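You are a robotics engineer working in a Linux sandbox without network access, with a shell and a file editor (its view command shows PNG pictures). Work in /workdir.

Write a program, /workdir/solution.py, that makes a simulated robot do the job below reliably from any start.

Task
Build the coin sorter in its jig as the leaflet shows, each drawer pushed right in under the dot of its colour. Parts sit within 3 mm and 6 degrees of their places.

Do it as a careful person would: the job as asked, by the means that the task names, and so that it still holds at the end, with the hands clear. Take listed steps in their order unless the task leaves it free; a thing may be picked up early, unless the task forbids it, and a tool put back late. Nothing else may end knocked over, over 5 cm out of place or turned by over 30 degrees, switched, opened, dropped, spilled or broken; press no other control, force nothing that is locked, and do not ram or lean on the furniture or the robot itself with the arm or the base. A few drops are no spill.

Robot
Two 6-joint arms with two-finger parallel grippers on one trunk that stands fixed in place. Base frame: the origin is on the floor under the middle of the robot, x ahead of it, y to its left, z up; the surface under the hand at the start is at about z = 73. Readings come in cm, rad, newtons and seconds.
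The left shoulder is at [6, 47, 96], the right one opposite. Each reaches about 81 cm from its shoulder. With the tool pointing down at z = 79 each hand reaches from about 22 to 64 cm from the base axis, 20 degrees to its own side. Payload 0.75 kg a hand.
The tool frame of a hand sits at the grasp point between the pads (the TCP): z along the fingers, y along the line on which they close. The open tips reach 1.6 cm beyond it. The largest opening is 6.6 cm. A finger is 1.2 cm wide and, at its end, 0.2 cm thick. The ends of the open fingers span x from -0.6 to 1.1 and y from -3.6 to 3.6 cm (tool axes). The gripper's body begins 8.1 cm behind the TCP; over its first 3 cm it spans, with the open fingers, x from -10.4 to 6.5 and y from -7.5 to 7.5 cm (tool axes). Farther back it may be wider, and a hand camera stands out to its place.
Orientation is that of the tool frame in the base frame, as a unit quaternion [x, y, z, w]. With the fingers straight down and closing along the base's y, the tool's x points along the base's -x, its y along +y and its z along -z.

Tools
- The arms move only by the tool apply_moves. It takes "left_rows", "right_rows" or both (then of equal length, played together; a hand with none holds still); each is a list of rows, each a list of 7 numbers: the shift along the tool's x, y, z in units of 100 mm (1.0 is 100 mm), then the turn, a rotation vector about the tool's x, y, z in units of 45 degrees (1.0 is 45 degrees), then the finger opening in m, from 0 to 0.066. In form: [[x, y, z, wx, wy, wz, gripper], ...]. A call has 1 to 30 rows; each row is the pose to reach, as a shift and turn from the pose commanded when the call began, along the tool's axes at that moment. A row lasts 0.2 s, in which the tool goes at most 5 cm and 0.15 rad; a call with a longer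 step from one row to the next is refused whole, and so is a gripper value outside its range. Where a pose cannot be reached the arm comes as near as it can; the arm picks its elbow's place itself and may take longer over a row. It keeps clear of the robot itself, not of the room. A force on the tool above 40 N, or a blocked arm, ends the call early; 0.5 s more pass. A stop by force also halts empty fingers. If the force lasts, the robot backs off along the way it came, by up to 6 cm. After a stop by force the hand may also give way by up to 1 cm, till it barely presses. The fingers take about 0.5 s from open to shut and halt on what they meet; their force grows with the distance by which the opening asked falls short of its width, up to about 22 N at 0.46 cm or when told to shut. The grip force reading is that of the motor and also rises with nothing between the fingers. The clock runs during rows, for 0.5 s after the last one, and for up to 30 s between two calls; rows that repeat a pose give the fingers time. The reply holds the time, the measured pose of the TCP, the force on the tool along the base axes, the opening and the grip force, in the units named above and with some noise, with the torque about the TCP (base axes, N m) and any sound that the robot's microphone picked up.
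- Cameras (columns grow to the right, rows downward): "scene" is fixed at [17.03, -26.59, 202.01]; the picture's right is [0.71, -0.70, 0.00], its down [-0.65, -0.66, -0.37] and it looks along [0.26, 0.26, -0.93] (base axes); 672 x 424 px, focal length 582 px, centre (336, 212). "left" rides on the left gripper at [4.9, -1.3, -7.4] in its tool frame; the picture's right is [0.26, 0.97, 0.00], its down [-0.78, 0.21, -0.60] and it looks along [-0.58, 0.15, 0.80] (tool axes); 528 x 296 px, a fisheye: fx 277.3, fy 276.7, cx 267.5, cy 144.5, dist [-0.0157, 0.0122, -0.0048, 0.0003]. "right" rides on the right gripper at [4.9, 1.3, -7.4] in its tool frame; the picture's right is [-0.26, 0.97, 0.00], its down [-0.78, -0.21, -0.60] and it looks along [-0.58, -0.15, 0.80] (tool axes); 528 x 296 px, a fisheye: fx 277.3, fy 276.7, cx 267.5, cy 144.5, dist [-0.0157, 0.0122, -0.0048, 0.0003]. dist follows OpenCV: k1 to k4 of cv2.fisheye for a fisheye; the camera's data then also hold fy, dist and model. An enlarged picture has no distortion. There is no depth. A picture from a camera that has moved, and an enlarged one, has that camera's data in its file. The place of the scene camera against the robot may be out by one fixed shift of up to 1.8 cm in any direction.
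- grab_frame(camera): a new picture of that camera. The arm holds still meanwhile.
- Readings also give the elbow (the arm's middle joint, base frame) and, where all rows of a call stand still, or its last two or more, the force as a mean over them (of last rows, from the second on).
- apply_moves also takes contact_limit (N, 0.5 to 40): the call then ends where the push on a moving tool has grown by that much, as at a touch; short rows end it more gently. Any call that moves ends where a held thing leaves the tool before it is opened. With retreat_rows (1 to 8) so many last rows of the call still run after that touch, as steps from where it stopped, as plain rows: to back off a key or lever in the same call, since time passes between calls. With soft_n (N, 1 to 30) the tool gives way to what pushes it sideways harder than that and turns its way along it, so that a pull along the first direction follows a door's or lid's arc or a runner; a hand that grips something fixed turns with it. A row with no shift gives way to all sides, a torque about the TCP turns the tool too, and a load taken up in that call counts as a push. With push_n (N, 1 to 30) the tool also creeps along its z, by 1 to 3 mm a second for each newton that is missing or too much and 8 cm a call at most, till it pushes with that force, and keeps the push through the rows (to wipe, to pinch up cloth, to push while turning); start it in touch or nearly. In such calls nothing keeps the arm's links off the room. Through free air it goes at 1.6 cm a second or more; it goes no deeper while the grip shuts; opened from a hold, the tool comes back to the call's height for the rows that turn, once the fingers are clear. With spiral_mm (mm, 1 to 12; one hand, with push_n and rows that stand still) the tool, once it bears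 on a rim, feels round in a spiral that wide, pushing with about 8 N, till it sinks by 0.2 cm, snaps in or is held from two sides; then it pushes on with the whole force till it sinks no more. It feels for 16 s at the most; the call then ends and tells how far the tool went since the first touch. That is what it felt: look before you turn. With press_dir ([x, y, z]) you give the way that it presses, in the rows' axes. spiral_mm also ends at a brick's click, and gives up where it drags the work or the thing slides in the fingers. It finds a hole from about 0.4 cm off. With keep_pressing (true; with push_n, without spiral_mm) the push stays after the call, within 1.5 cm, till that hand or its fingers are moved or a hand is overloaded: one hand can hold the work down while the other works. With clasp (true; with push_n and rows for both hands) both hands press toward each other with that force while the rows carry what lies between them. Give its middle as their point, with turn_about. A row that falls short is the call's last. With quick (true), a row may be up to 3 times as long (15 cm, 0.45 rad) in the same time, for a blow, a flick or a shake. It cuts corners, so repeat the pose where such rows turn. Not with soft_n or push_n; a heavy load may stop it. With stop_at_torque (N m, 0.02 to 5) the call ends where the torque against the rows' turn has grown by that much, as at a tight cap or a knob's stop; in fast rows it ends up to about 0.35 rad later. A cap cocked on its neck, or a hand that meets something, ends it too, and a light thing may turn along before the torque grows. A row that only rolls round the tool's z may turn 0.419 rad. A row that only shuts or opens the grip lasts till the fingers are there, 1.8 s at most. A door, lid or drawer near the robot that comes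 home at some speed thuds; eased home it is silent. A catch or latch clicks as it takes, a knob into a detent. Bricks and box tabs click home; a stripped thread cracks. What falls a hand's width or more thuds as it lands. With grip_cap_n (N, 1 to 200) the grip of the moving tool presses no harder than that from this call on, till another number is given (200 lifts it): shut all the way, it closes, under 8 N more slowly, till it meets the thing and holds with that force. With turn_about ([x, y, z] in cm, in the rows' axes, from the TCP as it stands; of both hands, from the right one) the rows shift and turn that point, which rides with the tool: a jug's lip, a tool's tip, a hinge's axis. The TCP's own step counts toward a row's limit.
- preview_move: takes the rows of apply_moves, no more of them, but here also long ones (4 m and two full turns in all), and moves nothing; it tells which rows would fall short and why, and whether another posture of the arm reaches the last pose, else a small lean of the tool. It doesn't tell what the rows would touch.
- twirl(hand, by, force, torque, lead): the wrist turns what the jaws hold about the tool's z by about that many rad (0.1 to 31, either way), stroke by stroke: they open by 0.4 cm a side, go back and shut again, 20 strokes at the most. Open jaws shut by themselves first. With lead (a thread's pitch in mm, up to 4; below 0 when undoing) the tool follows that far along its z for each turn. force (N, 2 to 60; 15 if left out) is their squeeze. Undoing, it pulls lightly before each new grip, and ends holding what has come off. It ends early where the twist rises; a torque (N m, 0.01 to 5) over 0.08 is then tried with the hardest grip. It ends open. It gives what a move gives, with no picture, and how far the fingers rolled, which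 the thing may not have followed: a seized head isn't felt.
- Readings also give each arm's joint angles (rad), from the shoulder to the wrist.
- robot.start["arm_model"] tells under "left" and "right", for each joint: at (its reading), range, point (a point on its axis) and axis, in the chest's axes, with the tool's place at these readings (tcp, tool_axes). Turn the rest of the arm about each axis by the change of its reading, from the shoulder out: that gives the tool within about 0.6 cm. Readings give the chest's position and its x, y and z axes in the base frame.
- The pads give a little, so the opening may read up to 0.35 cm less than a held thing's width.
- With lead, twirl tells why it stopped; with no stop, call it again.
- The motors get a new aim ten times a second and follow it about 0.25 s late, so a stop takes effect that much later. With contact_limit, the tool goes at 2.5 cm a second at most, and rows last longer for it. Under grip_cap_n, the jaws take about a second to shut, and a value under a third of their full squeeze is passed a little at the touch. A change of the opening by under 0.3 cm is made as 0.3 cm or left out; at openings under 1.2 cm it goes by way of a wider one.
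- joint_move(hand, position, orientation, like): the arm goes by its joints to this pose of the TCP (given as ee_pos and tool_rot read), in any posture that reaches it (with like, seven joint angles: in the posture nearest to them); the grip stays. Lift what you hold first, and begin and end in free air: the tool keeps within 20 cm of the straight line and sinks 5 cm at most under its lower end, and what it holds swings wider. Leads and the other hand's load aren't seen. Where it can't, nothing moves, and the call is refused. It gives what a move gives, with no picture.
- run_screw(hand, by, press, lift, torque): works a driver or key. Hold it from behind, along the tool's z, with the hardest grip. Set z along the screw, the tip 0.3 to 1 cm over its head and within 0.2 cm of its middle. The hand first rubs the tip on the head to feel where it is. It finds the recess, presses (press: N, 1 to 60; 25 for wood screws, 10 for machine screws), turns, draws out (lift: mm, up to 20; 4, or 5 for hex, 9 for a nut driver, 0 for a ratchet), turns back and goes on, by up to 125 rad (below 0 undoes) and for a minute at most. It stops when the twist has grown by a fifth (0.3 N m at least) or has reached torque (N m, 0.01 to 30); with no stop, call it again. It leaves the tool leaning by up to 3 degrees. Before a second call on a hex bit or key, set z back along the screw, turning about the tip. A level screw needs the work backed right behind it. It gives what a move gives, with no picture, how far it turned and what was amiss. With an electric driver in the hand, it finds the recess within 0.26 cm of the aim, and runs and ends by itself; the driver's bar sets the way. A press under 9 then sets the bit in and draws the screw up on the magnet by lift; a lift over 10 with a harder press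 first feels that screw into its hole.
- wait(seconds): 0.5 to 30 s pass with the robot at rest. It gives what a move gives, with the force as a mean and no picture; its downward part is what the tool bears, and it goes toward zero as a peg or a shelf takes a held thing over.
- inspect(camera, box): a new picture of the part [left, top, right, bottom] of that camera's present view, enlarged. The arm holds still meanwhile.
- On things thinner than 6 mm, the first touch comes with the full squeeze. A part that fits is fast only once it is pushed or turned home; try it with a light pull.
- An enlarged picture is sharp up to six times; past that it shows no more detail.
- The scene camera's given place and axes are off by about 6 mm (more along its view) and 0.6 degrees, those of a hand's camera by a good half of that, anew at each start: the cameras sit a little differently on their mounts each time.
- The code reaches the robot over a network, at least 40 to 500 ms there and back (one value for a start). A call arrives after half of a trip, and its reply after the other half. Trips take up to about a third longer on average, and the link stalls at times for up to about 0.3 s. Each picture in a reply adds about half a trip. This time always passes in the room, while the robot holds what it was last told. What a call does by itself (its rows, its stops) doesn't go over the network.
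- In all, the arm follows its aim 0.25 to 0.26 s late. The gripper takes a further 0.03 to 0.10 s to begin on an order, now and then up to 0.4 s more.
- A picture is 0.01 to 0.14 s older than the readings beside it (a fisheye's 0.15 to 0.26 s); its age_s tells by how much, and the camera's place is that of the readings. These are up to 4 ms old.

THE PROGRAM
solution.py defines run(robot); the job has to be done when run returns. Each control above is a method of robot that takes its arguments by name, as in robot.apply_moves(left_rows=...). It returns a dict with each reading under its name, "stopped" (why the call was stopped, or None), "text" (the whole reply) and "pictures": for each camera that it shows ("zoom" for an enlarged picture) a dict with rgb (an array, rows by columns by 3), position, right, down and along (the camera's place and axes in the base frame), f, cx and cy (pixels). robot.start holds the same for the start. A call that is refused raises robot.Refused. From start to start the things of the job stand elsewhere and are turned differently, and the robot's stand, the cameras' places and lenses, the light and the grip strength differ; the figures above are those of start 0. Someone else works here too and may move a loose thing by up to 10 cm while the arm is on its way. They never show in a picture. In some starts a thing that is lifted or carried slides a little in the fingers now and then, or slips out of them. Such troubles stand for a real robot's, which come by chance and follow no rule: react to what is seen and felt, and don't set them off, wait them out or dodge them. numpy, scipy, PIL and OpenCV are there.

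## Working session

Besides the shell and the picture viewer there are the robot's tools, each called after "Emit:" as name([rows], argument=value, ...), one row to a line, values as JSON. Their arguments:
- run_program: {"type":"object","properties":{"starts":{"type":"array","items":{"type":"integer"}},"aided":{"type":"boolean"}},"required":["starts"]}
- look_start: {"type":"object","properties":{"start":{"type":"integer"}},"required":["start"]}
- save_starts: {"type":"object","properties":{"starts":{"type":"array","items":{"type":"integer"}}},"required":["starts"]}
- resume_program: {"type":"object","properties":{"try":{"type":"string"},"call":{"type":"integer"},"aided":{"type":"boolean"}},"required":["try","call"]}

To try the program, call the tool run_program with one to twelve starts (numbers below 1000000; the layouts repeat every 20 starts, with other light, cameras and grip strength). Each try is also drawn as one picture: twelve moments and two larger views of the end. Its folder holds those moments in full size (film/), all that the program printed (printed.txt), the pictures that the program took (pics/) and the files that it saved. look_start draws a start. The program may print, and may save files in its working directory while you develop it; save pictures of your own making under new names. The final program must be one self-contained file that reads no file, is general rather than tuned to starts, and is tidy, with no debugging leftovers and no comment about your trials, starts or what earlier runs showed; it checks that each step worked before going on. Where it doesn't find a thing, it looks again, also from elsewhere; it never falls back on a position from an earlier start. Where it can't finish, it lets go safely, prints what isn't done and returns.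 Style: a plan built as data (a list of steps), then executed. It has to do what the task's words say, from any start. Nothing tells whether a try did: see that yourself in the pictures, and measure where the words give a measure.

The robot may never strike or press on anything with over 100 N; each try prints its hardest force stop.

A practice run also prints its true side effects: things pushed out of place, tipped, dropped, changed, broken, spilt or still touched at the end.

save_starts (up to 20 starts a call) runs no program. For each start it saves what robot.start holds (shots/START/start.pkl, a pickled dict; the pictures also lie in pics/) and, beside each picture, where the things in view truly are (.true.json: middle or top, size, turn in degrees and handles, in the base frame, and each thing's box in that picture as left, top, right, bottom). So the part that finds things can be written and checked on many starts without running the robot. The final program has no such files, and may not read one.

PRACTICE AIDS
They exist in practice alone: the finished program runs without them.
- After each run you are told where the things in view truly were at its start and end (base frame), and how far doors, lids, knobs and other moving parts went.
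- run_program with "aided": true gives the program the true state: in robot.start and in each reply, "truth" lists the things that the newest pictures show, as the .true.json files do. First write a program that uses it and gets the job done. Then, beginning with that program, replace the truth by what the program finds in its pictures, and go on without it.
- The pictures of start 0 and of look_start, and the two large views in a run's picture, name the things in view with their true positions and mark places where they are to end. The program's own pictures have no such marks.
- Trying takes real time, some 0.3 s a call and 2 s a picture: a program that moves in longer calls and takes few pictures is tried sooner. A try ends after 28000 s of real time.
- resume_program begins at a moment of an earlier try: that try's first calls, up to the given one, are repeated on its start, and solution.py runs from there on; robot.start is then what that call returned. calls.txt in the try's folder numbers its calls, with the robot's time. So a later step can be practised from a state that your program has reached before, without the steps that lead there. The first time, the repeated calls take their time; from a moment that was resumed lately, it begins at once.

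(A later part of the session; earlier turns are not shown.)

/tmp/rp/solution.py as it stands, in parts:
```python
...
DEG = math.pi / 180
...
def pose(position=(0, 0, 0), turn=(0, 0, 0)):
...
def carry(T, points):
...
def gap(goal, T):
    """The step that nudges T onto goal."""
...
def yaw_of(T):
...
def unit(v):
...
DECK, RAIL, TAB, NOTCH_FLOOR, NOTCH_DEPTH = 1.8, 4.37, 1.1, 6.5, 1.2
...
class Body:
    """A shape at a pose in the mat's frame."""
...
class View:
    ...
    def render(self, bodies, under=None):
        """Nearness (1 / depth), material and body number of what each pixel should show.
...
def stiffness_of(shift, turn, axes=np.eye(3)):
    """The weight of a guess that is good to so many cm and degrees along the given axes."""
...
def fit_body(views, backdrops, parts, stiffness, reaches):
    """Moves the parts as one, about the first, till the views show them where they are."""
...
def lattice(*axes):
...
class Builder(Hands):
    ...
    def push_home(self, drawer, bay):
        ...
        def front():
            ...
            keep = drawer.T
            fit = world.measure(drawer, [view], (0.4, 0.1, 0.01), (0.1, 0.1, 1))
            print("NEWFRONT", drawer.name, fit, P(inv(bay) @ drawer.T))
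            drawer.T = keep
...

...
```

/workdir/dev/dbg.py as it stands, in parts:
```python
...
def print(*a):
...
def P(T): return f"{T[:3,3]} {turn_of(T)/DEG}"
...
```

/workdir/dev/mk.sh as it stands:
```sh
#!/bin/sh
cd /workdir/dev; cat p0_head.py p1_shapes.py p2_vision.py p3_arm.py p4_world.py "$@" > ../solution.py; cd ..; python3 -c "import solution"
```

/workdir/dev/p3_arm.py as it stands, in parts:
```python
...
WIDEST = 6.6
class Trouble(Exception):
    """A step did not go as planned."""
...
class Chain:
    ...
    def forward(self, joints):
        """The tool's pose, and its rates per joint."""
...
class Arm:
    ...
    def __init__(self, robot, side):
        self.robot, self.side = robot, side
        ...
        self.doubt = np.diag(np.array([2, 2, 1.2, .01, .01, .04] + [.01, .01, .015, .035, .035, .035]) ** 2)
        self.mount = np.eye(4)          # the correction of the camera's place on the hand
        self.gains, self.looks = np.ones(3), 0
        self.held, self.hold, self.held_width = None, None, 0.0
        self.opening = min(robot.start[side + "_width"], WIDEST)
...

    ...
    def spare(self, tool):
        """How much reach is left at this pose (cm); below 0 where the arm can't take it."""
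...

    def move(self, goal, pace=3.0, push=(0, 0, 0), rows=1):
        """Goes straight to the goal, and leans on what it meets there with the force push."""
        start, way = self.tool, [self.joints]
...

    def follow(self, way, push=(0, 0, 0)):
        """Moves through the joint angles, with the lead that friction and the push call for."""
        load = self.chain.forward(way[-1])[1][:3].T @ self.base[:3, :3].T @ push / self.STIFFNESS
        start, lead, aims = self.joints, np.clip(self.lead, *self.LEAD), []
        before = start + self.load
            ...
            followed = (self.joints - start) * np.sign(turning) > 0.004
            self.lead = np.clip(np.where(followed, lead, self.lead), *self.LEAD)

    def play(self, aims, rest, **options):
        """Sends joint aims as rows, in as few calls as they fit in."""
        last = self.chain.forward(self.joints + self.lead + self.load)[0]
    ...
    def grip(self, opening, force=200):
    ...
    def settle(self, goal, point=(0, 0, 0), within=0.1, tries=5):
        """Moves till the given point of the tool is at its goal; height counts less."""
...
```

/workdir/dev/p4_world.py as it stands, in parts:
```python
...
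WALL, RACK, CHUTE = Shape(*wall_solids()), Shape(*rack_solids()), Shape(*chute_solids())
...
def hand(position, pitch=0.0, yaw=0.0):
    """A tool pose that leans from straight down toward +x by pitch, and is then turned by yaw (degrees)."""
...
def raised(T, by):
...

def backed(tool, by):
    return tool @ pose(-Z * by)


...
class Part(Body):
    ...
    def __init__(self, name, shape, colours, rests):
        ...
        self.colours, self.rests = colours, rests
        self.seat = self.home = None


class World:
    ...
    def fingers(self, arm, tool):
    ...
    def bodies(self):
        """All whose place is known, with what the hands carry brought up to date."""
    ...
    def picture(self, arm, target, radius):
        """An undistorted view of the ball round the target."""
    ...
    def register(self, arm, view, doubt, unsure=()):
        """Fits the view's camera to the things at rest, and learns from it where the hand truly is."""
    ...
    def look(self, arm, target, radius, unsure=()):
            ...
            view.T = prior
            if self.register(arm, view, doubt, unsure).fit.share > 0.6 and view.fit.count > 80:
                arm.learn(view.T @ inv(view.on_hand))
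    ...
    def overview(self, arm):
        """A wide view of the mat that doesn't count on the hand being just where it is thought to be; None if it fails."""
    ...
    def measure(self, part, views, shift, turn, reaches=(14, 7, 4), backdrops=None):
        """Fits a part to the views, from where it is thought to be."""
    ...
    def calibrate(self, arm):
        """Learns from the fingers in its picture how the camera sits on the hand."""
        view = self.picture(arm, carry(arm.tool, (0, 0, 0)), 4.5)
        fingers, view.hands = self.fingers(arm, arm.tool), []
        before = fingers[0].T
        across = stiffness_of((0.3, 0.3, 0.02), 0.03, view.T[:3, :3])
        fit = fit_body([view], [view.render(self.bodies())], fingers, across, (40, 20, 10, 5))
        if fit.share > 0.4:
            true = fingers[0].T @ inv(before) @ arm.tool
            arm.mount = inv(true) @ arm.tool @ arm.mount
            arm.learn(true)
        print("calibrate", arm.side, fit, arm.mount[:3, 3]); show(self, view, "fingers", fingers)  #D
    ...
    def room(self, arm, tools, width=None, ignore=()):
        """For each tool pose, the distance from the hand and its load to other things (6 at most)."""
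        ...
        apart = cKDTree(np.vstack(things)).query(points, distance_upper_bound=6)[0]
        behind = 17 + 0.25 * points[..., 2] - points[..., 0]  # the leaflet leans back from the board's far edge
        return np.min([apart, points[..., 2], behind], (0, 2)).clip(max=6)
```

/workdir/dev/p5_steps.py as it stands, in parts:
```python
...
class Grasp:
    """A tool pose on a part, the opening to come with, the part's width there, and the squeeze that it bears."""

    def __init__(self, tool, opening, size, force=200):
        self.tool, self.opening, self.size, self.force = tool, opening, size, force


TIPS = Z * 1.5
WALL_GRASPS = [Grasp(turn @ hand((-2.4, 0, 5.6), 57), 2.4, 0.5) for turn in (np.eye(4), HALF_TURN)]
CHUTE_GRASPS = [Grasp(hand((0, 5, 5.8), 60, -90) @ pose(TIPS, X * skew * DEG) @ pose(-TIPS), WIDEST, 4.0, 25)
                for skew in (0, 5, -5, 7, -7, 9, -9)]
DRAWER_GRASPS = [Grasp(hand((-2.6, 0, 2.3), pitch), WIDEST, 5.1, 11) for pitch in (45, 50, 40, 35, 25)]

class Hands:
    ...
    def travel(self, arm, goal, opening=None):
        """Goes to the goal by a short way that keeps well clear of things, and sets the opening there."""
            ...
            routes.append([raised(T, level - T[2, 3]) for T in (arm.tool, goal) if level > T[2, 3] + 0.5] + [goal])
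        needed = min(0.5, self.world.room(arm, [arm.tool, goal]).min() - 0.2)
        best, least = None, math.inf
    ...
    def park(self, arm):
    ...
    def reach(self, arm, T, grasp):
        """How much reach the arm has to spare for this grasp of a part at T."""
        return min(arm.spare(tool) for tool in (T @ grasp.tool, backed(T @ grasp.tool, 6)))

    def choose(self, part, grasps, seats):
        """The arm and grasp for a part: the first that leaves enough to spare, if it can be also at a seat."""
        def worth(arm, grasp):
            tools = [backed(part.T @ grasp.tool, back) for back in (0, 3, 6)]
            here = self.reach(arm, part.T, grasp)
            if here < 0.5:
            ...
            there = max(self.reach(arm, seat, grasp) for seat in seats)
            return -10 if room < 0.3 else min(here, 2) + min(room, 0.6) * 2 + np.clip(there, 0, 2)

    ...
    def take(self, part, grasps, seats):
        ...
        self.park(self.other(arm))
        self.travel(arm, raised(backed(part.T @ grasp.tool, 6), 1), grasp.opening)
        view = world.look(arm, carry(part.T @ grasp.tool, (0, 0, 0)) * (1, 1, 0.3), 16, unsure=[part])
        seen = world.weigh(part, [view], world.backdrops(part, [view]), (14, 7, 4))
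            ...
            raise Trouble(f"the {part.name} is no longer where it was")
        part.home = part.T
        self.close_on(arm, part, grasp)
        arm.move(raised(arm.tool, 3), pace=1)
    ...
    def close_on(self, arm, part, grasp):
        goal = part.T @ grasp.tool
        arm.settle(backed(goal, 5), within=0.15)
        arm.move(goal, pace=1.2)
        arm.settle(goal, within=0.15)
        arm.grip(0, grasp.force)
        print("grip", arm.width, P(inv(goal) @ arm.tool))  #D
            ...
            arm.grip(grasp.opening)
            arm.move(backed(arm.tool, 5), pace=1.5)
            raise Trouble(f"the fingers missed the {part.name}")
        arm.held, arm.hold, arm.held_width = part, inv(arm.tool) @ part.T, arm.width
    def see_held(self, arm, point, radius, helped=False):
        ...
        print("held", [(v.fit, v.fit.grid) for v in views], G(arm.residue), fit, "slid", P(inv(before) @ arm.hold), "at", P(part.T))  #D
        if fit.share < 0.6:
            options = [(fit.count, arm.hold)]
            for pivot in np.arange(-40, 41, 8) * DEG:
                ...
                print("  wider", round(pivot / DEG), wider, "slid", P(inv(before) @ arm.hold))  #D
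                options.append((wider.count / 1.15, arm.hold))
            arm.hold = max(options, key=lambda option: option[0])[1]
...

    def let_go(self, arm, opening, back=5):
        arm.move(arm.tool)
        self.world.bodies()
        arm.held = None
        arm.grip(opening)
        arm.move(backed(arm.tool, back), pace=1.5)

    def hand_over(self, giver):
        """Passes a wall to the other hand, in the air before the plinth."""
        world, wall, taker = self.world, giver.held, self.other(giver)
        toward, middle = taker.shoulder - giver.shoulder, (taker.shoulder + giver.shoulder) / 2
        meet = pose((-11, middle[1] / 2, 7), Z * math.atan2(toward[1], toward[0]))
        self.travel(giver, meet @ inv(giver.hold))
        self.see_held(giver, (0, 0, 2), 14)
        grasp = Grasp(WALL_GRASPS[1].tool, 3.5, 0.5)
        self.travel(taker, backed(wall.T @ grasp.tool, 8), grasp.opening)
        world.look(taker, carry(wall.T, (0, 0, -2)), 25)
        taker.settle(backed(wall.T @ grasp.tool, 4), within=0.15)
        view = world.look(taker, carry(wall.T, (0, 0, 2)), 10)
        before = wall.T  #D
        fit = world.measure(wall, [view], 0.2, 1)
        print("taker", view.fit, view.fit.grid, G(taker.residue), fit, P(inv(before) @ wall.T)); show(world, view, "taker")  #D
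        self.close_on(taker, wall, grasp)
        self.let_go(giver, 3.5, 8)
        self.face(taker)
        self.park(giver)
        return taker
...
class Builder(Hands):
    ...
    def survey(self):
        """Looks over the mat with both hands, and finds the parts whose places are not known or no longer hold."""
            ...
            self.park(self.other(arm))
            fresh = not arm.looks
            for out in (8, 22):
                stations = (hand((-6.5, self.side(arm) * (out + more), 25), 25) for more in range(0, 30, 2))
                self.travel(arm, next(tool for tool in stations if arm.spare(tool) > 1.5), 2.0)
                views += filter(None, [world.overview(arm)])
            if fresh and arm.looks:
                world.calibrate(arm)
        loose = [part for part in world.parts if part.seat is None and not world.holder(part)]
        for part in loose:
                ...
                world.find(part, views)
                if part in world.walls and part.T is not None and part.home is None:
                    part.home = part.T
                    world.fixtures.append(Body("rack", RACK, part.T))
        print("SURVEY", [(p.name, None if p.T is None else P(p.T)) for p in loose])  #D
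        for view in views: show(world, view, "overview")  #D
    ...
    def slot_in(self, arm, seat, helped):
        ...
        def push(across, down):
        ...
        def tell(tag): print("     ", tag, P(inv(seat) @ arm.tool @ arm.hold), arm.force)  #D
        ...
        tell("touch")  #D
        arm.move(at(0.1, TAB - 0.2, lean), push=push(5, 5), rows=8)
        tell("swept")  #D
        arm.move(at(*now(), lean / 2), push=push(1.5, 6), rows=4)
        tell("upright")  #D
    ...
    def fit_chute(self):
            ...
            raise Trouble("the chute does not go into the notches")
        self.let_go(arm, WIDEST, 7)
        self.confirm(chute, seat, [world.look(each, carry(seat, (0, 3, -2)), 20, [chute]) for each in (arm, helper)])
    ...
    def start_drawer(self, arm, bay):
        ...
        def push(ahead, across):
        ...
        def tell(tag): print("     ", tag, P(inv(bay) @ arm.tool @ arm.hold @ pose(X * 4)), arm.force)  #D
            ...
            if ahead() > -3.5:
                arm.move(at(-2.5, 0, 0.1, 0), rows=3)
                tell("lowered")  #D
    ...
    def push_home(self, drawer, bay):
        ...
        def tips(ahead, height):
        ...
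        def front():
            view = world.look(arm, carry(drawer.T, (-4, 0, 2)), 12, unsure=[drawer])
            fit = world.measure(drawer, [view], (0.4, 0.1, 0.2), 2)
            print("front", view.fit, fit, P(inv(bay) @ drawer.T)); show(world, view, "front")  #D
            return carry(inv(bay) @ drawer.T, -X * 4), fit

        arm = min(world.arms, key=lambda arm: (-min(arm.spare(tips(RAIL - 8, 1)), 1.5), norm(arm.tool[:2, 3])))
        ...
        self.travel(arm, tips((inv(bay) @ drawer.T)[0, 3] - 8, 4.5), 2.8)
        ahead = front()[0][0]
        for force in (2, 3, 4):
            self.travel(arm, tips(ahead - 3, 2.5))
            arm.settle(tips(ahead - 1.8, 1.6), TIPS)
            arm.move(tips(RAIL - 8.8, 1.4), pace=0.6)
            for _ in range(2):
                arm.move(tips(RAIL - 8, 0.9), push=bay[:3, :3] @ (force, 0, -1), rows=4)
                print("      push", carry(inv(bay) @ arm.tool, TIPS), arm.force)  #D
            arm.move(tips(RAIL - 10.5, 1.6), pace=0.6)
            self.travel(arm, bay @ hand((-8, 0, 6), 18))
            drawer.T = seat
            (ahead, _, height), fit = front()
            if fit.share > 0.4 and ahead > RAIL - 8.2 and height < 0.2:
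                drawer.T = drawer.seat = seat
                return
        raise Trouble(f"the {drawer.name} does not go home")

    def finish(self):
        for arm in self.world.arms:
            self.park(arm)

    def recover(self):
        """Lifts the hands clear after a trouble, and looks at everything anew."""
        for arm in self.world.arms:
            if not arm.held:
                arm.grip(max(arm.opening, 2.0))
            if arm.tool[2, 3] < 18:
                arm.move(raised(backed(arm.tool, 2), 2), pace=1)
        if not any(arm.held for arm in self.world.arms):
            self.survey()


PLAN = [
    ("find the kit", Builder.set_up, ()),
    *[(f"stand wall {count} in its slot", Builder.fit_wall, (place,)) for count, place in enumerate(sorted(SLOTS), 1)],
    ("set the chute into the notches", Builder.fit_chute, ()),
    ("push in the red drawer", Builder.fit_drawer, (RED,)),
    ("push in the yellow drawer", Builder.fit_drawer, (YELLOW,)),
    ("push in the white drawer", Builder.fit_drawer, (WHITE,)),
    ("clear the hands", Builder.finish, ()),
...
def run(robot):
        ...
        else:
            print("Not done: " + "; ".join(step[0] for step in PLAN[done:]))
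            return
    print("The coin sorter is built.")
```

```bash
cd /workdir/dev; mkdir -p bak020; cp p?_*.py bak020/; python3 - <<'E'
def sub(path, pairs):
    s=open(path).read()
    for a,b in pairs:
        assert s.count(a)==1,(path,a,s.count(a))
        s=s.replace(a,b)
    open(path,'w').write(s)

sub('p3_arm.py',[
('''    def move(self, goal, pace=3.0, push=(0, 0, 0), rows=1):
        """Goes straight to the goal, and leans on what it meets there with the force push."""''',
'''    def move(self, goal, pace=3.0, push=None, rows=1):
        """Goes straight to the goal: through free air, or leaning on what it meets with the force push."""'''),
('''    def follow(self, way, push=(0, 0, 0)):
        """Moves through the joint angles, with the lead that friction and the push call for."""
        load = self.chain.forward(way[-1])[1][:3].T @ self.base[:3, :3].T @ push / self.STIFFNESS
''','''    def follow(self, way, push=None):
        """Moves through the joint angles, with the lead that friction and the push call for."""
        load = np.zeros(6)
        if push is not None:
            load = self.chain.forward(way[-1])[1][:3].T @ self.base[:3, :3].T @ push / self.STIFFNESS
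'''),
('''            self.lead = np.clip(np.where(followed, lead, self.lead), *self.LEAD)
''','''            self.lead = np.clip(np.where(followed, lead, self.lead), *self.LEAD)
        if push is None and self.force[2] > 8:
            raise Trouble(f"the {self.side} hand came down on something")
'''),
])

sub('p4_world.py',[
('''def backed(tool, by):
    return tool @ pose(-Z * by)
''','''def backed(tool, by, part=None):
    """The tool drawn back along its fingers; given a part's pose, along the faces that they close on."""
    way = tool[:3, 2]
    if part is not None:
        normal = part[:3, abs(tool[:3, 1] @ part[:3, :3]).argmax()]
        way = unit(way - normal * (normal @ way))
    return pose(-by * way) @ tool
'''),
('''            if self.register(arm, view, doubt, unsure).fit.share > 0.6 and view.fit.count > 80:''',
 '''            if self.register(arm, view, doubt, unsure).fit.share > 0.55 and view.fit.count > 80:'''),
('''        """Learns from the fingers in its picture how the camera sits on the hand."""
        view = self.picture(arm, carry(arm.tool, (0, 0, 0)), 4.5)
''','''        """Learns from the wide open fingers in its picture how the camera sits on the hand."""
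        arm.grip(WIDEST)
        view = self.picture(arm, carry(arm.tool, (0, 0, 0)), 7)
'''),
('''        across = stiffness_of((0.3, 0.3, 0.02), 0.03, view.T[:3, :3])
        fit = fit_body([view], [view.render(self.bodies())], fingers, across, (40, 20, 10, 5))
        if fit.share > 0.4:
''','''        fit = fit_body([view], [view.render(self.bodies())], fingers, stiffness_of(0.4, 0.03), (30, 20, 10, 5))
        if fit.share > 0.5 and norm(gap(fingers[0].T, before)[:3]) < 1.5:
'''),
('''        behind = 17 + 0.25 * points[..., 2] - points[..., 0]''','''        behind = 18 + 0.4 * points[..., 2] - points[..., 0]'''),
])

sub('p5_steps.py',[
('''    """A tool pose on a part, the opening to come with, the part's width there, and the squeeze that it bears."""

    def __init__(self, tool, opening, size, force=200):
        self.tool, self.opening, self.size, self.force = tool, opening, size, force
''','''    """A tool pose on a part, the opening and the distance to come from, the part's width and the squeeze it bears."""

    def __init__(self, tool, opening, away, size, force=200):
        self.tool, self.opening, self.away, self.size, self.force = tool, opening, away, size, force

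    def at(self, T, back=0.0):
        return backed(T @ self.tool, back, T)

    def hover(self, T):
        return raised(self.at(T, self.away + 1), 1)
'''),
('''57), 2.4, 0.5) for turn''','''57), 2.4, 5, 0.5) for turn'''),
('''WIDEST, 4.0, 25)
                for skew in (0, 5, -5, 7, -7, 9, -9)]''','''WIDEST, 9, 4.0, 25)
                for skew in (0, 5, -5, 7, -7, 9, -9, 12, -12, 15, -15)]'''),
('''pitch), WIDEST, 5.1, 11)''','''pitch), WIDEST, 5, 5.1, 11)'''),
('''self.world.room(arm, [arm.tool, goal]).min() - 0.2)''','''self.world.room(arm, [arm.tool])[0] - 0.2)'''),
('''        return min(arm.spare(tool) for tool in (T @ grasp.tool, backed(T @ grasp.tool, 6)))''',
 '''        return min(arm.spare(grasp.at(T)), arm.spare(grasp.hover(T)))'''),
('''            tools = [backed(part.T @ grasp.tool, back) for back in (0, 3, 6)]
''','''            tools = [grasp.at(part.T), grasp.at(part.T, grasp.away / 2), grasp.hover(part.T)]
'''),
('''min(here, 2) + min(room, 0.6) * 2 + np.clip(there, 0, 2)''','''min(here, 1.5) + min(room, 0.6) * 2 + np.clip(there, 0, 2)'''),
('''        self.travel(arm, raised(backed(part.T @ grasp.tool, 6), 1), grasp.opening)
        view = world.look(arm, carry(part.T @ grasp.tool, (0, 0, 0)) * (1, 1, 0.3), 16, unsure=[part])''',
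'''        self.travel(arm, grasp.hover(part.T), grasp.opening)
        view = world.look(arm, grasp.at(part.T)[:3, 3] * (1, 1, 0.3), 16, unsure=[part])'''),
('''        part.home = part.T
        self.close_on''','''        self.close_on'''),
('''        goal = part.T @ grasp.tool
        arm.settle(backed(goal, 5), within=0.15)
        arm.move(goal, pace=1.2)
        arm.settle(goal, within=0.15)
''','''        goal = grasp.at(part.T)
        arm.settle(grasp.at(part.T, grasp.away), within=0.15)
        arm.move(goal, pace=1.2)
        arm.settle(goal, within=0.15)
'''),
('''            arm.move(backed(arm.tool, 5), pace=1.5)
            raise Trouble(f"the fingers missed''','''            arm.move(grasp.at(part.T, grasp.away), pace=1.5)
            raise Trouble(f"the fingers missed'''),
('''        if fit.share < 0.6:
            options''','''        if fit.share < 0.45:
            options'''),
('''wider.count / 1.15''','''wider.count / 1.5'''),
('''    def let_go(self, arm, opening, back=5):
        arm.move(arm.tool)
        self.world.bodies()
        arm.held = None
        arm.grip(opening)
        arm.move(backed(arm.tool, back), pace=1.5)
''','''    def let_go(self, arm, opening, back=5):
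        arm.move(arm.tool, push=np.zeros(3))
        part, arm.held = arm.held, None
        part.T = arm.tool @ arm.hold
        arm.grip(opening)
        arm.move(backed(arm.tool, back, part.T), pace=1.5)

    def put_down(self, arm):
        """Stands the held part on the nearest free place of the mat."""
        world, now = self.world, arm.tool @ arm.hold
        places = sorted(lattice(np.arange(-12, 11, 2), np.arange(-26, 27, 2)), key=lambda place: norm(place - now[:2, 3]))
        for place in places:
            tool = pose((*place, 2), Z * yaw_of(now)) @ inv(arm.hold)
            if arm.spare(tool) > 2 and world.room(arm, [tool])[0] > 1.9:
                self.travel(arm, tool)
                arm.move(raised(tool, -2), push=-2 * Z, rows=6)
                return self.let_go(arm, min(arm.width + 2.5, WIDEST), 8)
        raise Trouble(f"there is no free place for the {arm.held.name}")

    def back_off(self, arm):
        """Draws the hand away from what it is near, the way that leaves the most room."""
        tool = arm.tool
        ways = [[pose(way * by) @ tool for by in (2, 4, 6)] for way in (Z, -tool[:3, 2], -X)]
        if self.world.room(arm, [tool])[0] < 3:
            arm.move(max(ways, key=lambda way: self.world.room(arm, way).sum() * (arm.spare(way[-1]) > 0))[-1], pace=1)
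'''),
('''        grasp = Grasp(WALL_GRASPS[1].tool, 3.5, 0.5)
        self.travel(taker, backed(wall.T @ grasp.tool, 8), grasp.opening)''','''        grasp = Grasp(WALL_GRASPS[1].tool, 3.5, 4, 0.5)
        self.travel(taker, grasp.at(wall.T, 8), grasp.opening)'''),
('''        taker.settle(backed(wall.T @ grasp.tool, 4), within=0.15)''','''        taker.settle(grasp.at(wall.T, grasp.away), within=0.15)'''),
('''                self.travel(arm, next(tool for tool in stations if arm.spare(tool) > 1.5), 2.0)
                views += filter(None, [world.overview(arm)])
            if fresh and arm.looks:
                world.calibrate(arm)
''','''                station = next((tool for tool in stations if arm.spare(tool) > 1.5), None)
                if station is not None:
                    self.travel(arm, station, 2.0)
                    views += filter(None, [world.overview(arm)])
            if not arm.looks:
                raise Trouble(f"the {arm.side} hand's camera does not find the mat")
            if fresh:
                world.calibrate(arm)
        if not views:
            raise Trouble("the mat is not to be seen")
'''),
('''                if part in world.walls and part.T is not None and part.home is None:
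                    part.home = part.T
                    world.fixtures.append(Body("rack", RACK, part.T))
''','''                if part in world.walls and part.T is not None and not part.racked:
                    part.racked = True
                    world.fixtures.append(Body("rack", RACK, part.T))
'''),
('''        arm.move(at(0.1, TAB - 0.2, lean), push=push(5, 5), rows=8)
        tell("swept")  #D
''','''        for force in (5, 8):
            arm.move(at(0.15, TAB - 0.15, lean), push=push(force, 4), rows=6)
            tell("swept")  #D
            if now()[0] > 0.13:
                break
'''),
('''        self.let_go(arm, WIDEST, 7)''','''        self.let_go(arm, WIDEST, 9)'''),
('''                arm.move(at(-2.5, 0, 0.1, 0), rows=3)''','''                arm.move(at(-2.5, 0, 0.1, 0), push=push(0, 0), rows=3)'''),
('''            fit = world.measure(drawer, [view], (0.4, 0.1, 0.2), 2)
''','''            fit = world.measure(drawer, [view], (0.4, 0.1, 0.01), (0.1, 0.1, 1))
'''),
('''            return carry(inv(bay) @ drawer.T, -X * 4), fit
''','''            if fit.share < 0.35:
                raise Trouble(f"the {drawer.name} is not to be seen in its bay")
            return carry(inv(bay) @ drawer.T, -X * 4)[0]
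'''),
('''        ahead = front()[0][0]
        for force in (2, 3, 4):
''','''        ahead, home, beyond = front(), RAIL - 8, 0.1
        for allowed in (0.13, 0.18, 0.25):
'''),
('''            arm.move(tips(RAIL - 8.8, 1.4), pace=0.6)
''','''            arm.move(tips(home - 0.8, 1.4), pace=0.6, push=np.zeros(3))
'''),
('''                arm.move(tips(RAIL - 8, 0.9), push=bay[:3, :3] @ (force, 0, -1), rows=4)''',
 '''                arm.move(tips(home + beyond, 0.9), push=bay[:3, :3] @ (2, 0, -1), rows=4)'''),
('''            arm.move(tips(RAIL - 10.5, 1.6), pace=0.6)''','''            arm.move(tips(home - 2.5, 1.6), pace=0.6)'''),
('''            (ahead, _, height), fit = front()
            if fit.share > 0.4 and ahead > RAIL - 8.2 and height < 0.2:
                drawer.T = drawer.seat = seat
                return
''','''            ahead = front()
            if ahead > home - allowed:
                drawer.T = drawer.seat = seat
                return
            beyond += min(home - ahead, 0.35)
'''),
('''        for arm in self.world.arms:
            self.park(arm)

    def recover(self):
        """Lifts the hands clear after a trouble, and looks at everything anew."""
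        for arm in self.world.arms:
            if not arm.held:
                arm.grip(max(arm.opening, 2.0))
            if arm.tool[2, 3] < 18:
                arm.move(raised(backed(arm.tool, 2), 2), pace=1)
        if not any(arm.held for arm in self.world.arms):
            self.survey()
''','''        for arm in self.world.arms:
            self.park(arm)

    def recover(self):
        """Gets the hands clear after a trouble, and looks at everything anew."""
        for arm in self.world.arms:
            if not arm.held:
                arm.grip(max(arm.opening, 2.0))
            self.back_off(arm)
        if not any(arm.held for arm in self.world.arms):
            self.survey()

    def give_up(self):
        """Sets down what the hands hold, and gets them clear."""
        for arm in self.world.arms:
            for action in (self.back_off, *[self.put_down] * bool(arm.held), self.park):
                try:
                    action(arm)
                except (Trouble, self.world.robot.Refused) as trouble:
                    print(f"clear the hands: {trouble}")
'''),
('''        else:
            print("Not done: "''','''        else:
            builder.give_up()
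            print("Not done: "'''),
])
sub('p4_world.py',[('''        self.seat = self.home = None
''','''        self.seat, self.racked = None, False
''')])
E
./mk.sh p5_steps.py dbg.py; cd ..; python3 - <<'E'
import pickle,numpy as np
from solution import *
import builtins; print=builtins.print
class R: pass
for n,y0 in ((0,0),(3,-5),(15,-10)):
    r=R(); r.start=pickle.load(open(f'shots/{n}/start.pkl','rb'))
    b=Builder(r); w=b.world
    for a in w.arms: a.base=pose((-54,-y0,-75))
    seat=w.plinth.T@pose(Z*6)
    for T in (pose((11,18.5,0)),pose((13.5,12,0)),pose((6,18,0)),pose((10,10,0)),pose((8.4,21,0),Z*-16*DEG),pose((8.4,21,0),Z*16*DEG)):
        w.chute.T=T
        try:
            arm,g=b.choose(w.chute,CHUTE_GRASPS,[seat]); print(y0,P(T),arm.side,CHUTE_GRASPS.index(g),round(b.reach(arm,T,g),2),round(b.reach(arm,seat,g),2),w.room(arm,[g.hover(T),g.at(T,g.away),g.at(T,6),g.at(T,3),g.at(T)],6.6),w.room(arm,[g.hover(T)],2))
        except Trouble as t: print(y0,P(T),t)
E
```

```text
0 [11.  18.5  0. ] [0. 0. 0.] left 2 2.38 8.62 [2.73 1.76 1.29 1.29 1.29] [2.52]
0 [13.5 12.   0. ] [0. 0. 0.] left 10 2.05 11.53 [2.2  1.41 1.   0.54 0.18] [2.33]
0 [ 6. 18.  0.] [0. 0. 0.] left 0 5.43 7.0 [2.9  1.77 1.31 1.31 1.3 ] [2.62]
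0 [10. 10.  0.] [0. 0. 0.] left 4 2.52 9.24 [2.63 1.68 1.25 1.19 1.14] [2.48]
0 [ 8.4 21.   0. ] [  0.   0. -16.] the chute lies where no hand can take it
0 [ 8.4 21.   0. ] [ 0.  0. 16.] left 0 9.37 7.0 [2.9  1.77 1.31 1.31 1.3 ] [2.62]
-5 [11.  18.5  0. ] [0. 0. 0.] left 4 2.33 6.61 [2.63 1.68 1.25 1.19 1.14] [2.48]
-5 [13.5 12.   0. ] [0. 0. 0.] the chute lies where no hand can take it
-5 [ 6. 18.  0.] [0. 0. 0.] left 0 4.59 4.49 [2.9  1.77 1.31 1.31 1.3 ] [2.62]
-5 [10. 10.  0.] [0. 0. 0.] left 8 2.65 7.98 [2.36 1.51 1.09 0.76 0.47] [2.39]
-5 [ 8.4 21.   0. ] [  0.   0. -16.] left 10 0.66 8.74 [2.2  1.41 1.   0.54 0.18] [2.33]
-5 [ 8.4 21.   0. ] [ 0.  0. 16.] left 0 8.67 4.49 [2.9  1.77 1.31 1.31 1.3 ] [2.62]
-10 [11.  18.5  0. ] [0. 0. 0.] left 8 2.83 4.95 [2.36 1.51 1.09 0.76 0.47] [2.39]
-10 [13.5 12.   0. ] [0. 0. 0.] the chute lies where no hand can take it
-10 [ 6. 18.  0.] [0. 0. 0.] left 2 5.08 3.13 [2.73 1.76 1.29 1.29 1.29] [2.52]
-10 [10. 10.  0.] [0. 0. 0.] the chute lies where no hand can take it
-10 [ 8.4 21.   0. ] [  0.   0. -16.] the chute lies where no hand can take it
-10 [ 8.4 21.   0. ] [ 0.  0. 16.] left 2 9.04 3.13 [2.73 1.76 1.29 1.29 1.29] [2.52]
```

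```bash
cd /workdir/dev; cat > /tmp/sub.py <<'E'
def sub(path, pairs):
    s=open(path).read()
    for a,b in pairs:
        assert s.count(a)==1,(path,a,s.count(a))
        s=s.replace(a,b)
    open(path,'w').write(s)
E
python3 - <<'E'
import sys; sys.path.insert(0,'/tmp')
from sub import sub
sub('p3_arm.py',[('''        self.mount = np.eye(4)          # the correction of the camera's place on the hand
''','''        self.mount = np.eye(4)          # the correction of the camera's place on the hand
        self.calibrated = False
''')])
sub('p4_world.py',[('''            arm.mount = inv(true) @ arm.tool @ arm.mount
''','''            arm.mount, arm.calibrated = inv(true) @ arm.tool @ arm.mount, True
''')])
sub('p5_steps.py',[('''            fresh = not arm.looks
''',''),('''            if fresh:
''','''            if not arm.calibrated:
''')])
E
./mk.sh p5_steps.py dbg.py
```

```text
(no output)
```

Emit:
run_program(starts=[20,21,23,55])

```text
start 20: the program ran to its end; ended at 707 s after 322 calls; force stops 0; side effects: none; picture: runs/021_start20/film.png
truly, at the start (base frame, cm): sorter wall middle [52.0, 16.0, 78.9], turned -90.0 degrees; sorter wall middle [52.0, 20.2, 78.9], turned -90.0 degrees; sorter wall middle [52.0, 24.4, 78.9], turned -90.0 degrees; sorter wall middle [52.0, 28.6, 78.9], turned -90.0 degrees; coin chute middle [65.0, 18.5, 79.8], turned -90.0 degrees; white coin drawer middle [45.9, -26.5, 76.8], turned -90.0 degrees; yellow coin drawer middle [58.9, -22.0, 76.8], turned -90.0 degrees; red coin drawer middle [45.9, -17.5, 76.8], turned -90.0 degrees; sorter plinth middle [53.0, 0.0, 76.5], turned -90.0 degrees; sorter board middle [54.0, 0.0, 74.7], turned -90.0 degrees
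truly, at the end (base frame, cm): sorter wall middle [53.0, -8.6, 79.6], turned 90.0 degrees; sorter wall middle [53.1, -2.8, 79.6], turned -90.0 degrees; sorter wall middle [53.1, 3.0, 79.6], turned -90.0 degrees; sorter wall middle [53.1, 8.8, 79.6], turned -90.0 degrees; coin chute middle [53.1, 0.1, 85.8], turned -90.0 degrees; white coin drawer middle [52.7, 5.9, 78.6], turned -90.0 degrees; yellow coin drawer middle [52.7, 0.2, 78.6], turned -90.0 degrees; red coin drawer middle [52.7, -5.6, 78.6], turned -90.0 degrees
183 push in the red drawer: the red drawer is no longer where it was
322 The coin sorter is built.

start 21: the program ran to its end; ended at 743 s after 317 calls; force stops 0; side effects: none; picture: runs/021_start21/film.png
truly, at the start (base frame, cm): sorter wall middle [52.0, 16.0, 78.9], turned -90.0 degrees; sorter wall middle [52.0, 20.2, 78.9], turned -90.0 degrees; sorter wall middle [52.0, 24.4, 78.9], turned -90.0 degrees; sorter wall middle [52.0, 28.6, 78.9], turned -90.0 degrees; coin chute middle [65.0, 18.5, 79.8], turned -90.0 degrees; white coin drawer middle [45.8, -26.5, 76.8], turned -90.0 degrees; yellow coin drawer middle [58.8, -22.0, 76.8], turned -90.0 degrees; red coin drawer middle [45.8, -17.5, 76.8], turned -90.0 degrees; sorter plinth middle [53.0, 0.0, 76.5], turned -90.0 degrees; sorter board middle [54.0, 0.0, 74.7], turned -90.0 degrees
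truly, at the end (base frame, cm): sorter wall middle [53.1, -8.8, 79.6], turned 90.0 degrees; sorter wall middle [53.1, -3.0, 79.6], turned -90.0 degrees; sorter wall middle [53.1, 2.8, 79.6], turned -90.0 degrees; sorter wall middle [53.1, 8.6, 79.6], turned -90.0 degrees; coin chute middle [53.1, 0.0, 85.8], turned -90.0 degrees; white coin drawer middle [52.7, 5.7, 78.6], turned -90.0 degrees; yellow coin drawer middle [52.7, -0.1, 78.6], turned -89.0 degrees; red coin drawer middle [52.7, -5.9, 78.6], turned -90.0 degrees
223 push in the yellow drawer: the yellow drawer is no longer where it was
317 The coin sorter is built.

start 23: the program ran to its end; ended at 728 s after 315 calls; force stops 0; side effects: none; picture: runs/021_start23/film.png
truly, at the start (base frame, cm): sorter wall middle [52.0, 11.0, 78.9], turned -90.0 degrees; sorter wall middle [52.0, 15.2, 78.9], turned -90.0 degrees; sorter wall middle [52.0, 19.4, 78.9], turned -90.0 degrees; sorter wall middle [52.0, 23.6, 78.9], turned -90.0 degrees; coin chute middle [65.0, 13.5, 79.8], turned -90.0 degrees; white coin drawer middle [45.8, -31.5, 76.8], turned -90.0 degrees; yellow coin drawer middle [58.8, -27.0, 76.8], turned -90.0 degrees; red coin drawer middle [45.8, -22.5, 76.8], turned -90.0 degrees; sorter plinth middle [53.0, -5.0, 76.5], turned -90.0 degrees; sorter board middle [54.0, -5.0, 74.7], turned -90.0 degrees
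truly, at the end (base frame, cm): sorter wall middle [53.1, -13.7, 79.6], turned 90.0 degrees; sorter wall middle [53.1, -7.9, 79.6], turned 90.0 degrees; sorter wall middle [53.1, -2.1, 79.6], turned -90.0 degrees; sorter wall middle [53.1, 3.7, 79.6], turned -90.0 degrees; coin chute middle [53.1, -5.0, 85.8], turned -90.0 degrees; white coin drawer middle [52.7, 0.7, 78.6], turned -90.0 degrees; yellow coin drawer middle [52.7, -5.0, 78.6], turned -90.0 degrees; red coin drawer middle [52.7, -10.8, 78.6], turned -90.0 degrees
315 The coin sorter is built.

start 55: the program ran to its end; ended at 945 s after 360 calls; force stops 0; side effects: none; picture: runs/021_start55/film.png
truly, at the start (base frame, cm): sorter wall middle [52.0, 6.0, 78.9], turned -90.0 degrees; sorter wall middle [52.0, 10.2, 78.9], turned -90.0 degrees; sorter wall middle [52.0, 14.4, 78.9], turned -90.0 degrees; sorter wall middle [52.0, 18.6, 78.9], turned -90.0 degrees; coin chute middle [65.0, 8.5, 79.8], turned -90.0 degrees; white coin drawer middle [45.9, -36.5, 76.8], turned -90.0 degrees; yellow coin drawer middle [58.9, -32.0, 76.8], turned -90.0 degrees; red coin drawer middle [45.9, -27.5, 76.8], turned -90.0 degrees; sorter plinth middle [53.0, -10.0, 76.5], turned -90.0 degrees; sorter board middle [54.0, -10.0, 74.7], turned -90.0 degrees
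truly, at the end (base frame, cm): sorter wall middle [53.1, -18.7, 79.6], turned 90.0 degrees; sorter wall middle [53.1, -12.9, 79.6], turned 90.0 degrees; sorter wall middle [53.1, -7.1, 79.6], turned 90.0 degrees; sorter wall middle [53.1, -1.3, 79.6], turned -90.0 degrees; coin chute middle [53.1, -10.0, 85.8], turned -90.0 degrees; white coin drawer middle [52.7, -4.3, 78.6], turned -90.0 degrees; yellow coin drawer middle [52.7, -9.9, 78.6], turned -90.0 degrees; red coin drawer middle [52.7, -15.7, 78.6], turned -90.0 degrees
360 The coin sorter is built.
```

```bash
cd /workdir; python3 /tmp/slid.py 021 | cut -c1-160; grep -h "SURVEY\|calibrate\|front\|  push" runs/021*/debug.txt | sed -E 's/ +/ /g; s/\(.wall.*//' | cut -c1-260; grep -h "swept" runs/021*/debug.txt | sed -E 's/ +/ /g'| grep "\[ *-*1[4-8]\." | cut -c1-100
```

```text
021_start20 219  push in the red drawer 363 70% [-0.27  0.1   0.48] [ 1.77 -5.61  1.67] [v47]
021_start20 push in the red drawer 229 RESULT drawer 1 0.24817641859634154
021_start21 stand wall 1 in its sl 70 RESULT wall right 1 [-0.02 -0.02  0.03] [ 0.99 -0.57 -0.02]
021_start21 169  set the chute into the 263 75% [0.23 0.11 0.23] [ 1.72 -1.45  3.4 ] [v36]
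021_start23 stand wall 4 in its sl 169 RESULT wall left 1 [-0.03  0.01  0.08] [-0.99 -0.55 -0.07]
021_start55  74  stand wall 2 in its sl 45 74% [-0.4   0.07 -0.31] [ 0.13  3.74 -0.22] [v15]
021_start55 108  stand wall 2 in its sl 141 82% [ 0.72  0.01 -0.41] [ 0.5  -3.23  1.36] [v21]
021_start55 stand wall 2 in its sl 117 RESULT wall right 1 [-0.01 -0.01  0.02] [ 1.21 -0.4   0.12]
021_start55 198  set the chute into the 131 60% [ 0.82  0.01 -0.05] [-0.48 -4.07  5.22] [v38]
021_start55 203  set the chute into the 281 78% [-0.03 -0.02  0.67] [0.27 0.7  0.3 ] [v40]
021_start55 279  push in the yellow dra 364 76% [-0.09  0.01  0.37] [ 0.72 -6.02  1.57] [v55]
021_start55 push in the yellow dra 284 RESULT drawer 1 -3.9865103966328372
021_start55 287  push in the yellow dra 359 73% [0.02 0.05 0.19] [-0.4  -6.78  0.85] [v57]
021_start55 push in the yellow dra 298 RESULT drawer 2 0.07971879257079628
021_start55 335  push in the white draw 84 19% [-0.92 -0.05  0.12] [ 0.89  6.27 -3.46] 
021_start55 push in the white draw 344 RESULT drawer 1 -0.00028882543896857626
 9 calibrate left 126 points, 76% [-0.41 -0.01 -0.28] [v1]
 17 calibrate right 142 points, 88% [-0.29 0.03 -0.11] [v2]
 17 SURVEY [('chute', '[11.03 18.54 -0.01] [ 0.24 -0.17 0.18]'), ('red drawer', '[ -7.51 -17.48 0.04] [-0.6 0.18 -0.09]'), ('yellow drawer', '[ 5.44 -21.98 0.04] [-0.06 -0.14 0.7 ]'), ('white drawer', '[ -7.49 -26.52 0.02] [ 0.1 -0.13 -0.13]'), 
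197 SURVEY [('red drawer', '[ -4.48 -14.21 -0. ] [-0.45 0.38 2.26]'), ('yellow drawer', '[ 5.41 -21.95 0.05] [-0.15 -0.17 0.2 ]'), ('white drawer', '[ -7.5 -26.48 0.04] [ 0.16 -0.32 -0.08]')] [v40] [v41] [v42] [v43]
236 front 528 points, 78% 179 points, 85% [-3.77 -0.05 -0. ] [0.01 0.04 0.48] [v49]
240 push [-3.66 0.39 0.68] [-9.6 -7. 3.6]
241 push [-3.68 0.37 0.67] [-1.9 4. -2.9]
244 front 381 points, 86% 74 points, 57% [ 0.37 -0.19 0. ] [ 0. 0.02 -0.77] [v50]
272 front 497 points, 79% 162 points, 73% [-4.02 -0.05 -0. ] [0.01 0. 1.41] [v54]
277 push [-3.75 0.04 0.64] [-8.5 -7.9 2.3]
278 push [-3.73 0.14 0.64] [-5. -2.6 2.7]
281 front 483 points, 84% 90 points, 68% [ 0.36 -0.15 0. ] [ 0. 0. -0.29] [v55]
310 front 535 points, 78% 102 points, 65% [-4.18 0.13 0. ] [-0.01 0. -0.57] [v59]
317 push [-3.7 -0.09 0.72] [-6.4 6.6 4.9]
318 push [-3.67 -0.01 0.72] [ 3.1 -7.5 -3.3]
321 front 513 points, 81% 91 points, 68% [0.39 0.05 0. ] [ 0. -0.01 0.04] [v60]
 9 calibrate left 130 points, 83% [ 0.16 -0.01 0.12] [v1]
 17 calibrate right 136 points, 82% [ 0.45 -0.25 -0.5 ] [v2]
 17 SURVEY [('chute', '[11.02 18.52 -0.01] [ 0.16 -0.06 0.05]'), ('red drawer', '[ -7.53 -17.49 0.02] [-0.36 0.24 -0. ]'), ('yellow drawer', '[ 5.42 -21.99 0.02] [-0.07 0.05 0.43]'), ('white drawer', '[ -7.48 -26.55 -0. ] [-0.02 -0.32 -0.15]'), 
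212 front 534 points, 76% 147 points, 77% [-3.95 0.01 -0. ] [0.01 0.04 0.29] [v46]
216 push [-3.75 0.05 0.75] [-8.5 -7.6 3.4]
217 push [-3.7 0.07 0.68] [-8.9 -8.8 3.4]
220 front 457 points, 85% 50 points, 37% [ 0.33 -0.09 0. ] [0.01 0. 0.12] [v47]
237 SURVEY [('yellow drawer', '[ 9.94 -28.33 -0.01] [-0.02 -0.08 5.65]'), ('white drawer', '[ -7.48 -26.53 0.02] [ 0.07 -0.48 -0.02]')] [v49] [v50] [v51] [v52]
266 front 501 points, 75% 145 points, 71% [-3.79 -0.06 0. ] [0.01 0.02 0.38] [v56]
274 push [-3.73 0.14 0.66] [ -9.3 -10.6 4. ]
275 push [-3.69 0.18 0.81] [-6.2 -3.5 -1. ]
278 front 511 points, 82% 85 points, 63% [ 0.34 -0.08 0. ] [-0.01 -0. -0.22] [v57]
308 front 660 points, 71% 107 points, 60% [-3.6 -0.11 0. ] [ 0. 0.01 -0.19] [v61]
312 push [-3.72 -0.14 0.74] [-6.7 7.8 4.3]
313 push [-3.71 -0.15 0.79] [ 0. -6. -2.5]
316 front 595 points, 78% 89 points, 63% [ 0.36 -0.03 -0. ] [0. 0.03 0.18] [v62]
 9 calibrate left 127 points, 80% [-0.04 -0.23 -0.16] [v1]
 17 calibrate right 141 points, 91% [-0.24 -0.06 0.22] [v2]
 17 SURVEY [('chute', '[11.02 18.52 -0.02] [ 0.12 -0.14 0.04]'), ('red drawer', '[ -7.51 -17.48 0.03] [-0.37 0.09 0.13]'), ('yellow drawer', '[ 5.47 -22. 0.01] [-0.1 -0.11 0.45]'), ('white drawer', '[ -7.5 -26.53 0.04] [ 0.03 -0.1 -0.13]'), 
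235 front 505 points, 76% 159 points, 76% [-4. 0.03 -0. ] [0.01 0.03 0.66] [v48]
239 push [-3.7 0.17 0.71] [-8.5 -6.7 4.9]
240 push [-3.67 0.27 0.75] [-4.8 0.3 -1.7]
243 front 353 points, 83% 78 points, 60% [ 0.37 -0.16 0. ] [ 0. 0.02 -0.86] [v49]
270 front 545 points, 87% 188 points, 83% [-3.83 0.04 0.01] [0.01 0.01 0.18] [v53]
274 push [-3.74 0.13 0.73] [-7.5 -7.8 4.1]
275 push [-3.69 0.24 0.84] [-4.2 -1.1 -0.6]
278 front 522 points, 90% 84 points, 66% [ 0.38 -0.1 0. ] [-0. -0. -0.64] [v54]
305 front 645 points, 84% 129 points, 63% [-3.83 -0.12 0. ] [0.02 0.01 0.02] [v58]
310 push [-3.74 0.05 0.73] [ -8.2 -10.9 4.8]
311 push [-3.74 0.06 0.75] [-4.8 -3. -1.3]
314 front 547 points, 88% 93 points, 70% [ 0.38 -0.12 0. ] [-0. -0.01 -0.46] [v59]
 9 calibrate left 138 points, 87% [-0.39 -0.24 0.07] [v1]
 17 calibrate right 151 points, 92% [ 0.17 0.43 -0.13] [v2]
 17 SURVEY [('chute', '[11.04 18.53 0.01] [ 0.2 -0.11 0.14]'), ('red drawer', '[ -7.51 -17.49 0.02] [-0.41 -0.04 0.11]'), ('yellow drawer', '[ 5.47 -22.01 0.02] [-0.1 0.01 0.25]'), ('white drawer', '[ -7.5 -26.54 0.01] [-0.06 -0.26 -0.16]'), 
248 front 543 points, 76% 158 points, 81% [-4.01 0.06 0. ] [ 0.01 0.03 -0.36] [v50]
255 push [-3.67 0.08 0.72] [-7.9 -5.4 3.6]
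256 push [-3.67 0.11 0.76] [-0.4 3.1 -3.8]
259 front 404 points, 89% 69 points, 54% [ 0.35 -0.18 0. ] [ 0.01 0.03 -0.95] [v51]
305 front 521 points, 79% 181 points, 83% [-3.99 0.16 0. ] [ 0. 0.02 -0.35] [v59]
309 push [-3.64 0.16 0.69] [-7.4 -6.3 4.2]
310 push [-3.66 0.18 0.68] [ 0.8 2.4 -1.7]
313 front 475 points, 81% 73 points, 61% [ 0.38 -0.09 0. ] [-0. -0.01 -0.6 ] [v60]
351 front 672 points, 88% 106 points, 59% [-4.02 -0.01 0. ] [0.01 0.01 0.82] [v66]
355 push [-3.74 -0.01 0.76] [-7.8 -8.6 5.2]
356 push [-3.68 0.24 0.7 ] [-7.5 -7.5 2.7]
359 front 594 points, 85% 84 points, 61% [ 0.38 -0.11 0. ] [-0. -0. -0.08] [v67]
 56 swept [-0.06 -0.17 0.88] [16.48 0.2 -0.47] [ 5.1 8.9 -0.3]
 85 swept [-0.01 0.18 0.89] [-16.46 0.14 0.36] [ 5.5 -12.2 -0.4]
108 swept [-0.08 0.16 0.97] [-16.57 0.06 0.15] [ 2.8 -6.2 0.3]
135 swept [-0.18 0.38 0.95] [-16.3 0. 0.7] [ 7.6 -11.4 -1.3]
 51 swept [0.1 0.17 1.27] [16.98 -0.31 -0.4 ] [0.3 6.3 6.8]
 52 swept [ 0.22 -0.1 1.19] [17.05 -0.36 -0.77] [ 0.5 5.6 10.4]
 65 swept [-0.11 -0.2 0.95] [16.64 0.11 -0.76] [ 7. 9.3 -0.9]
 95 swept [-0.03 0.24 0.92] [-16.37 -0.2 0.21] [ 7.2 -13.7 2.2]
121 swept [-0.03 0.11 0.96] [-16.51 -0.12 0.6 ] [ 5.1 -9.8 1.8]
122 swept [-0.03 0.16 0.95] [-16.56 -0.12 0.7 ] [ 5.7 -12.8 0.2]
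144 swept [-0.01 0.15 0.91] [-16.89 -0.12 0.62] [ 6.1 -11.3 -1.5]
 54 swept [-0.05 -0.22 0.94] [16.3 -0.15 -0.19] [ 6. 9.8 -0.5]
 99 swept [-0.08 -0.11 0.92] [16.61 0.2 -0.41] [ 5.8 10.5 -0.2]
100 swept [-0.07 -0.2 0.89] [16.86 0.02 -0.67] [0.3 7.2 8.3]
126 swept [-0.07 0.17 0.98] [-16.14 0.14 0.28] [ 6.4 -14.5 -0.9]
149 swept [-0.04 0.17 0.96] [-16.97 -0.09 0.53] [ 7.4 -12. -2. ]
164 swept [-0.04 0.08 0.9 ] [-16.74 0. 0.57] [ 6.3 -11.7 -0.3]
165 swept [-0.1 0.16 0.88] [-17.12 0.1 1.03] [ 6.7 -14.2 -1.2]
 54 swept [-0.04 -0.19 0.94] [16.43 -0.1 -0.45] [5.7 9.8 0.7]
 97 swept [0.12 0.03 1.53] [16.99 -0.47 -0.32] [ 0.9 5.2 11.4]
 98 swept [ 0.13 -0.24 1.45] [17.14 -0.32 -0.89] [-0.4 3. 11.6]
111 swept [-0.11 -0.04 1.02] [16.55 0.12 -0.88] [0.8 3.7 7.4]
112 swept [-0.12 -0.29 0.88] [16.54 0.22 -1.14] [3.6 6.6 4.3]
153 swept [-0.05 -0.11 1. ] [16.17 0.06 -0.2 ] [3.6 8.6 0.1]
154 swept [-0.06 -0.15 0.95] [16.58 -0.01 -0.26] [2. 8.8 6.2]
179 swept [-0.13 0.17 0.95] [-16.65 0.26 0.62] [ 4.1 -7.5 1.1]
```

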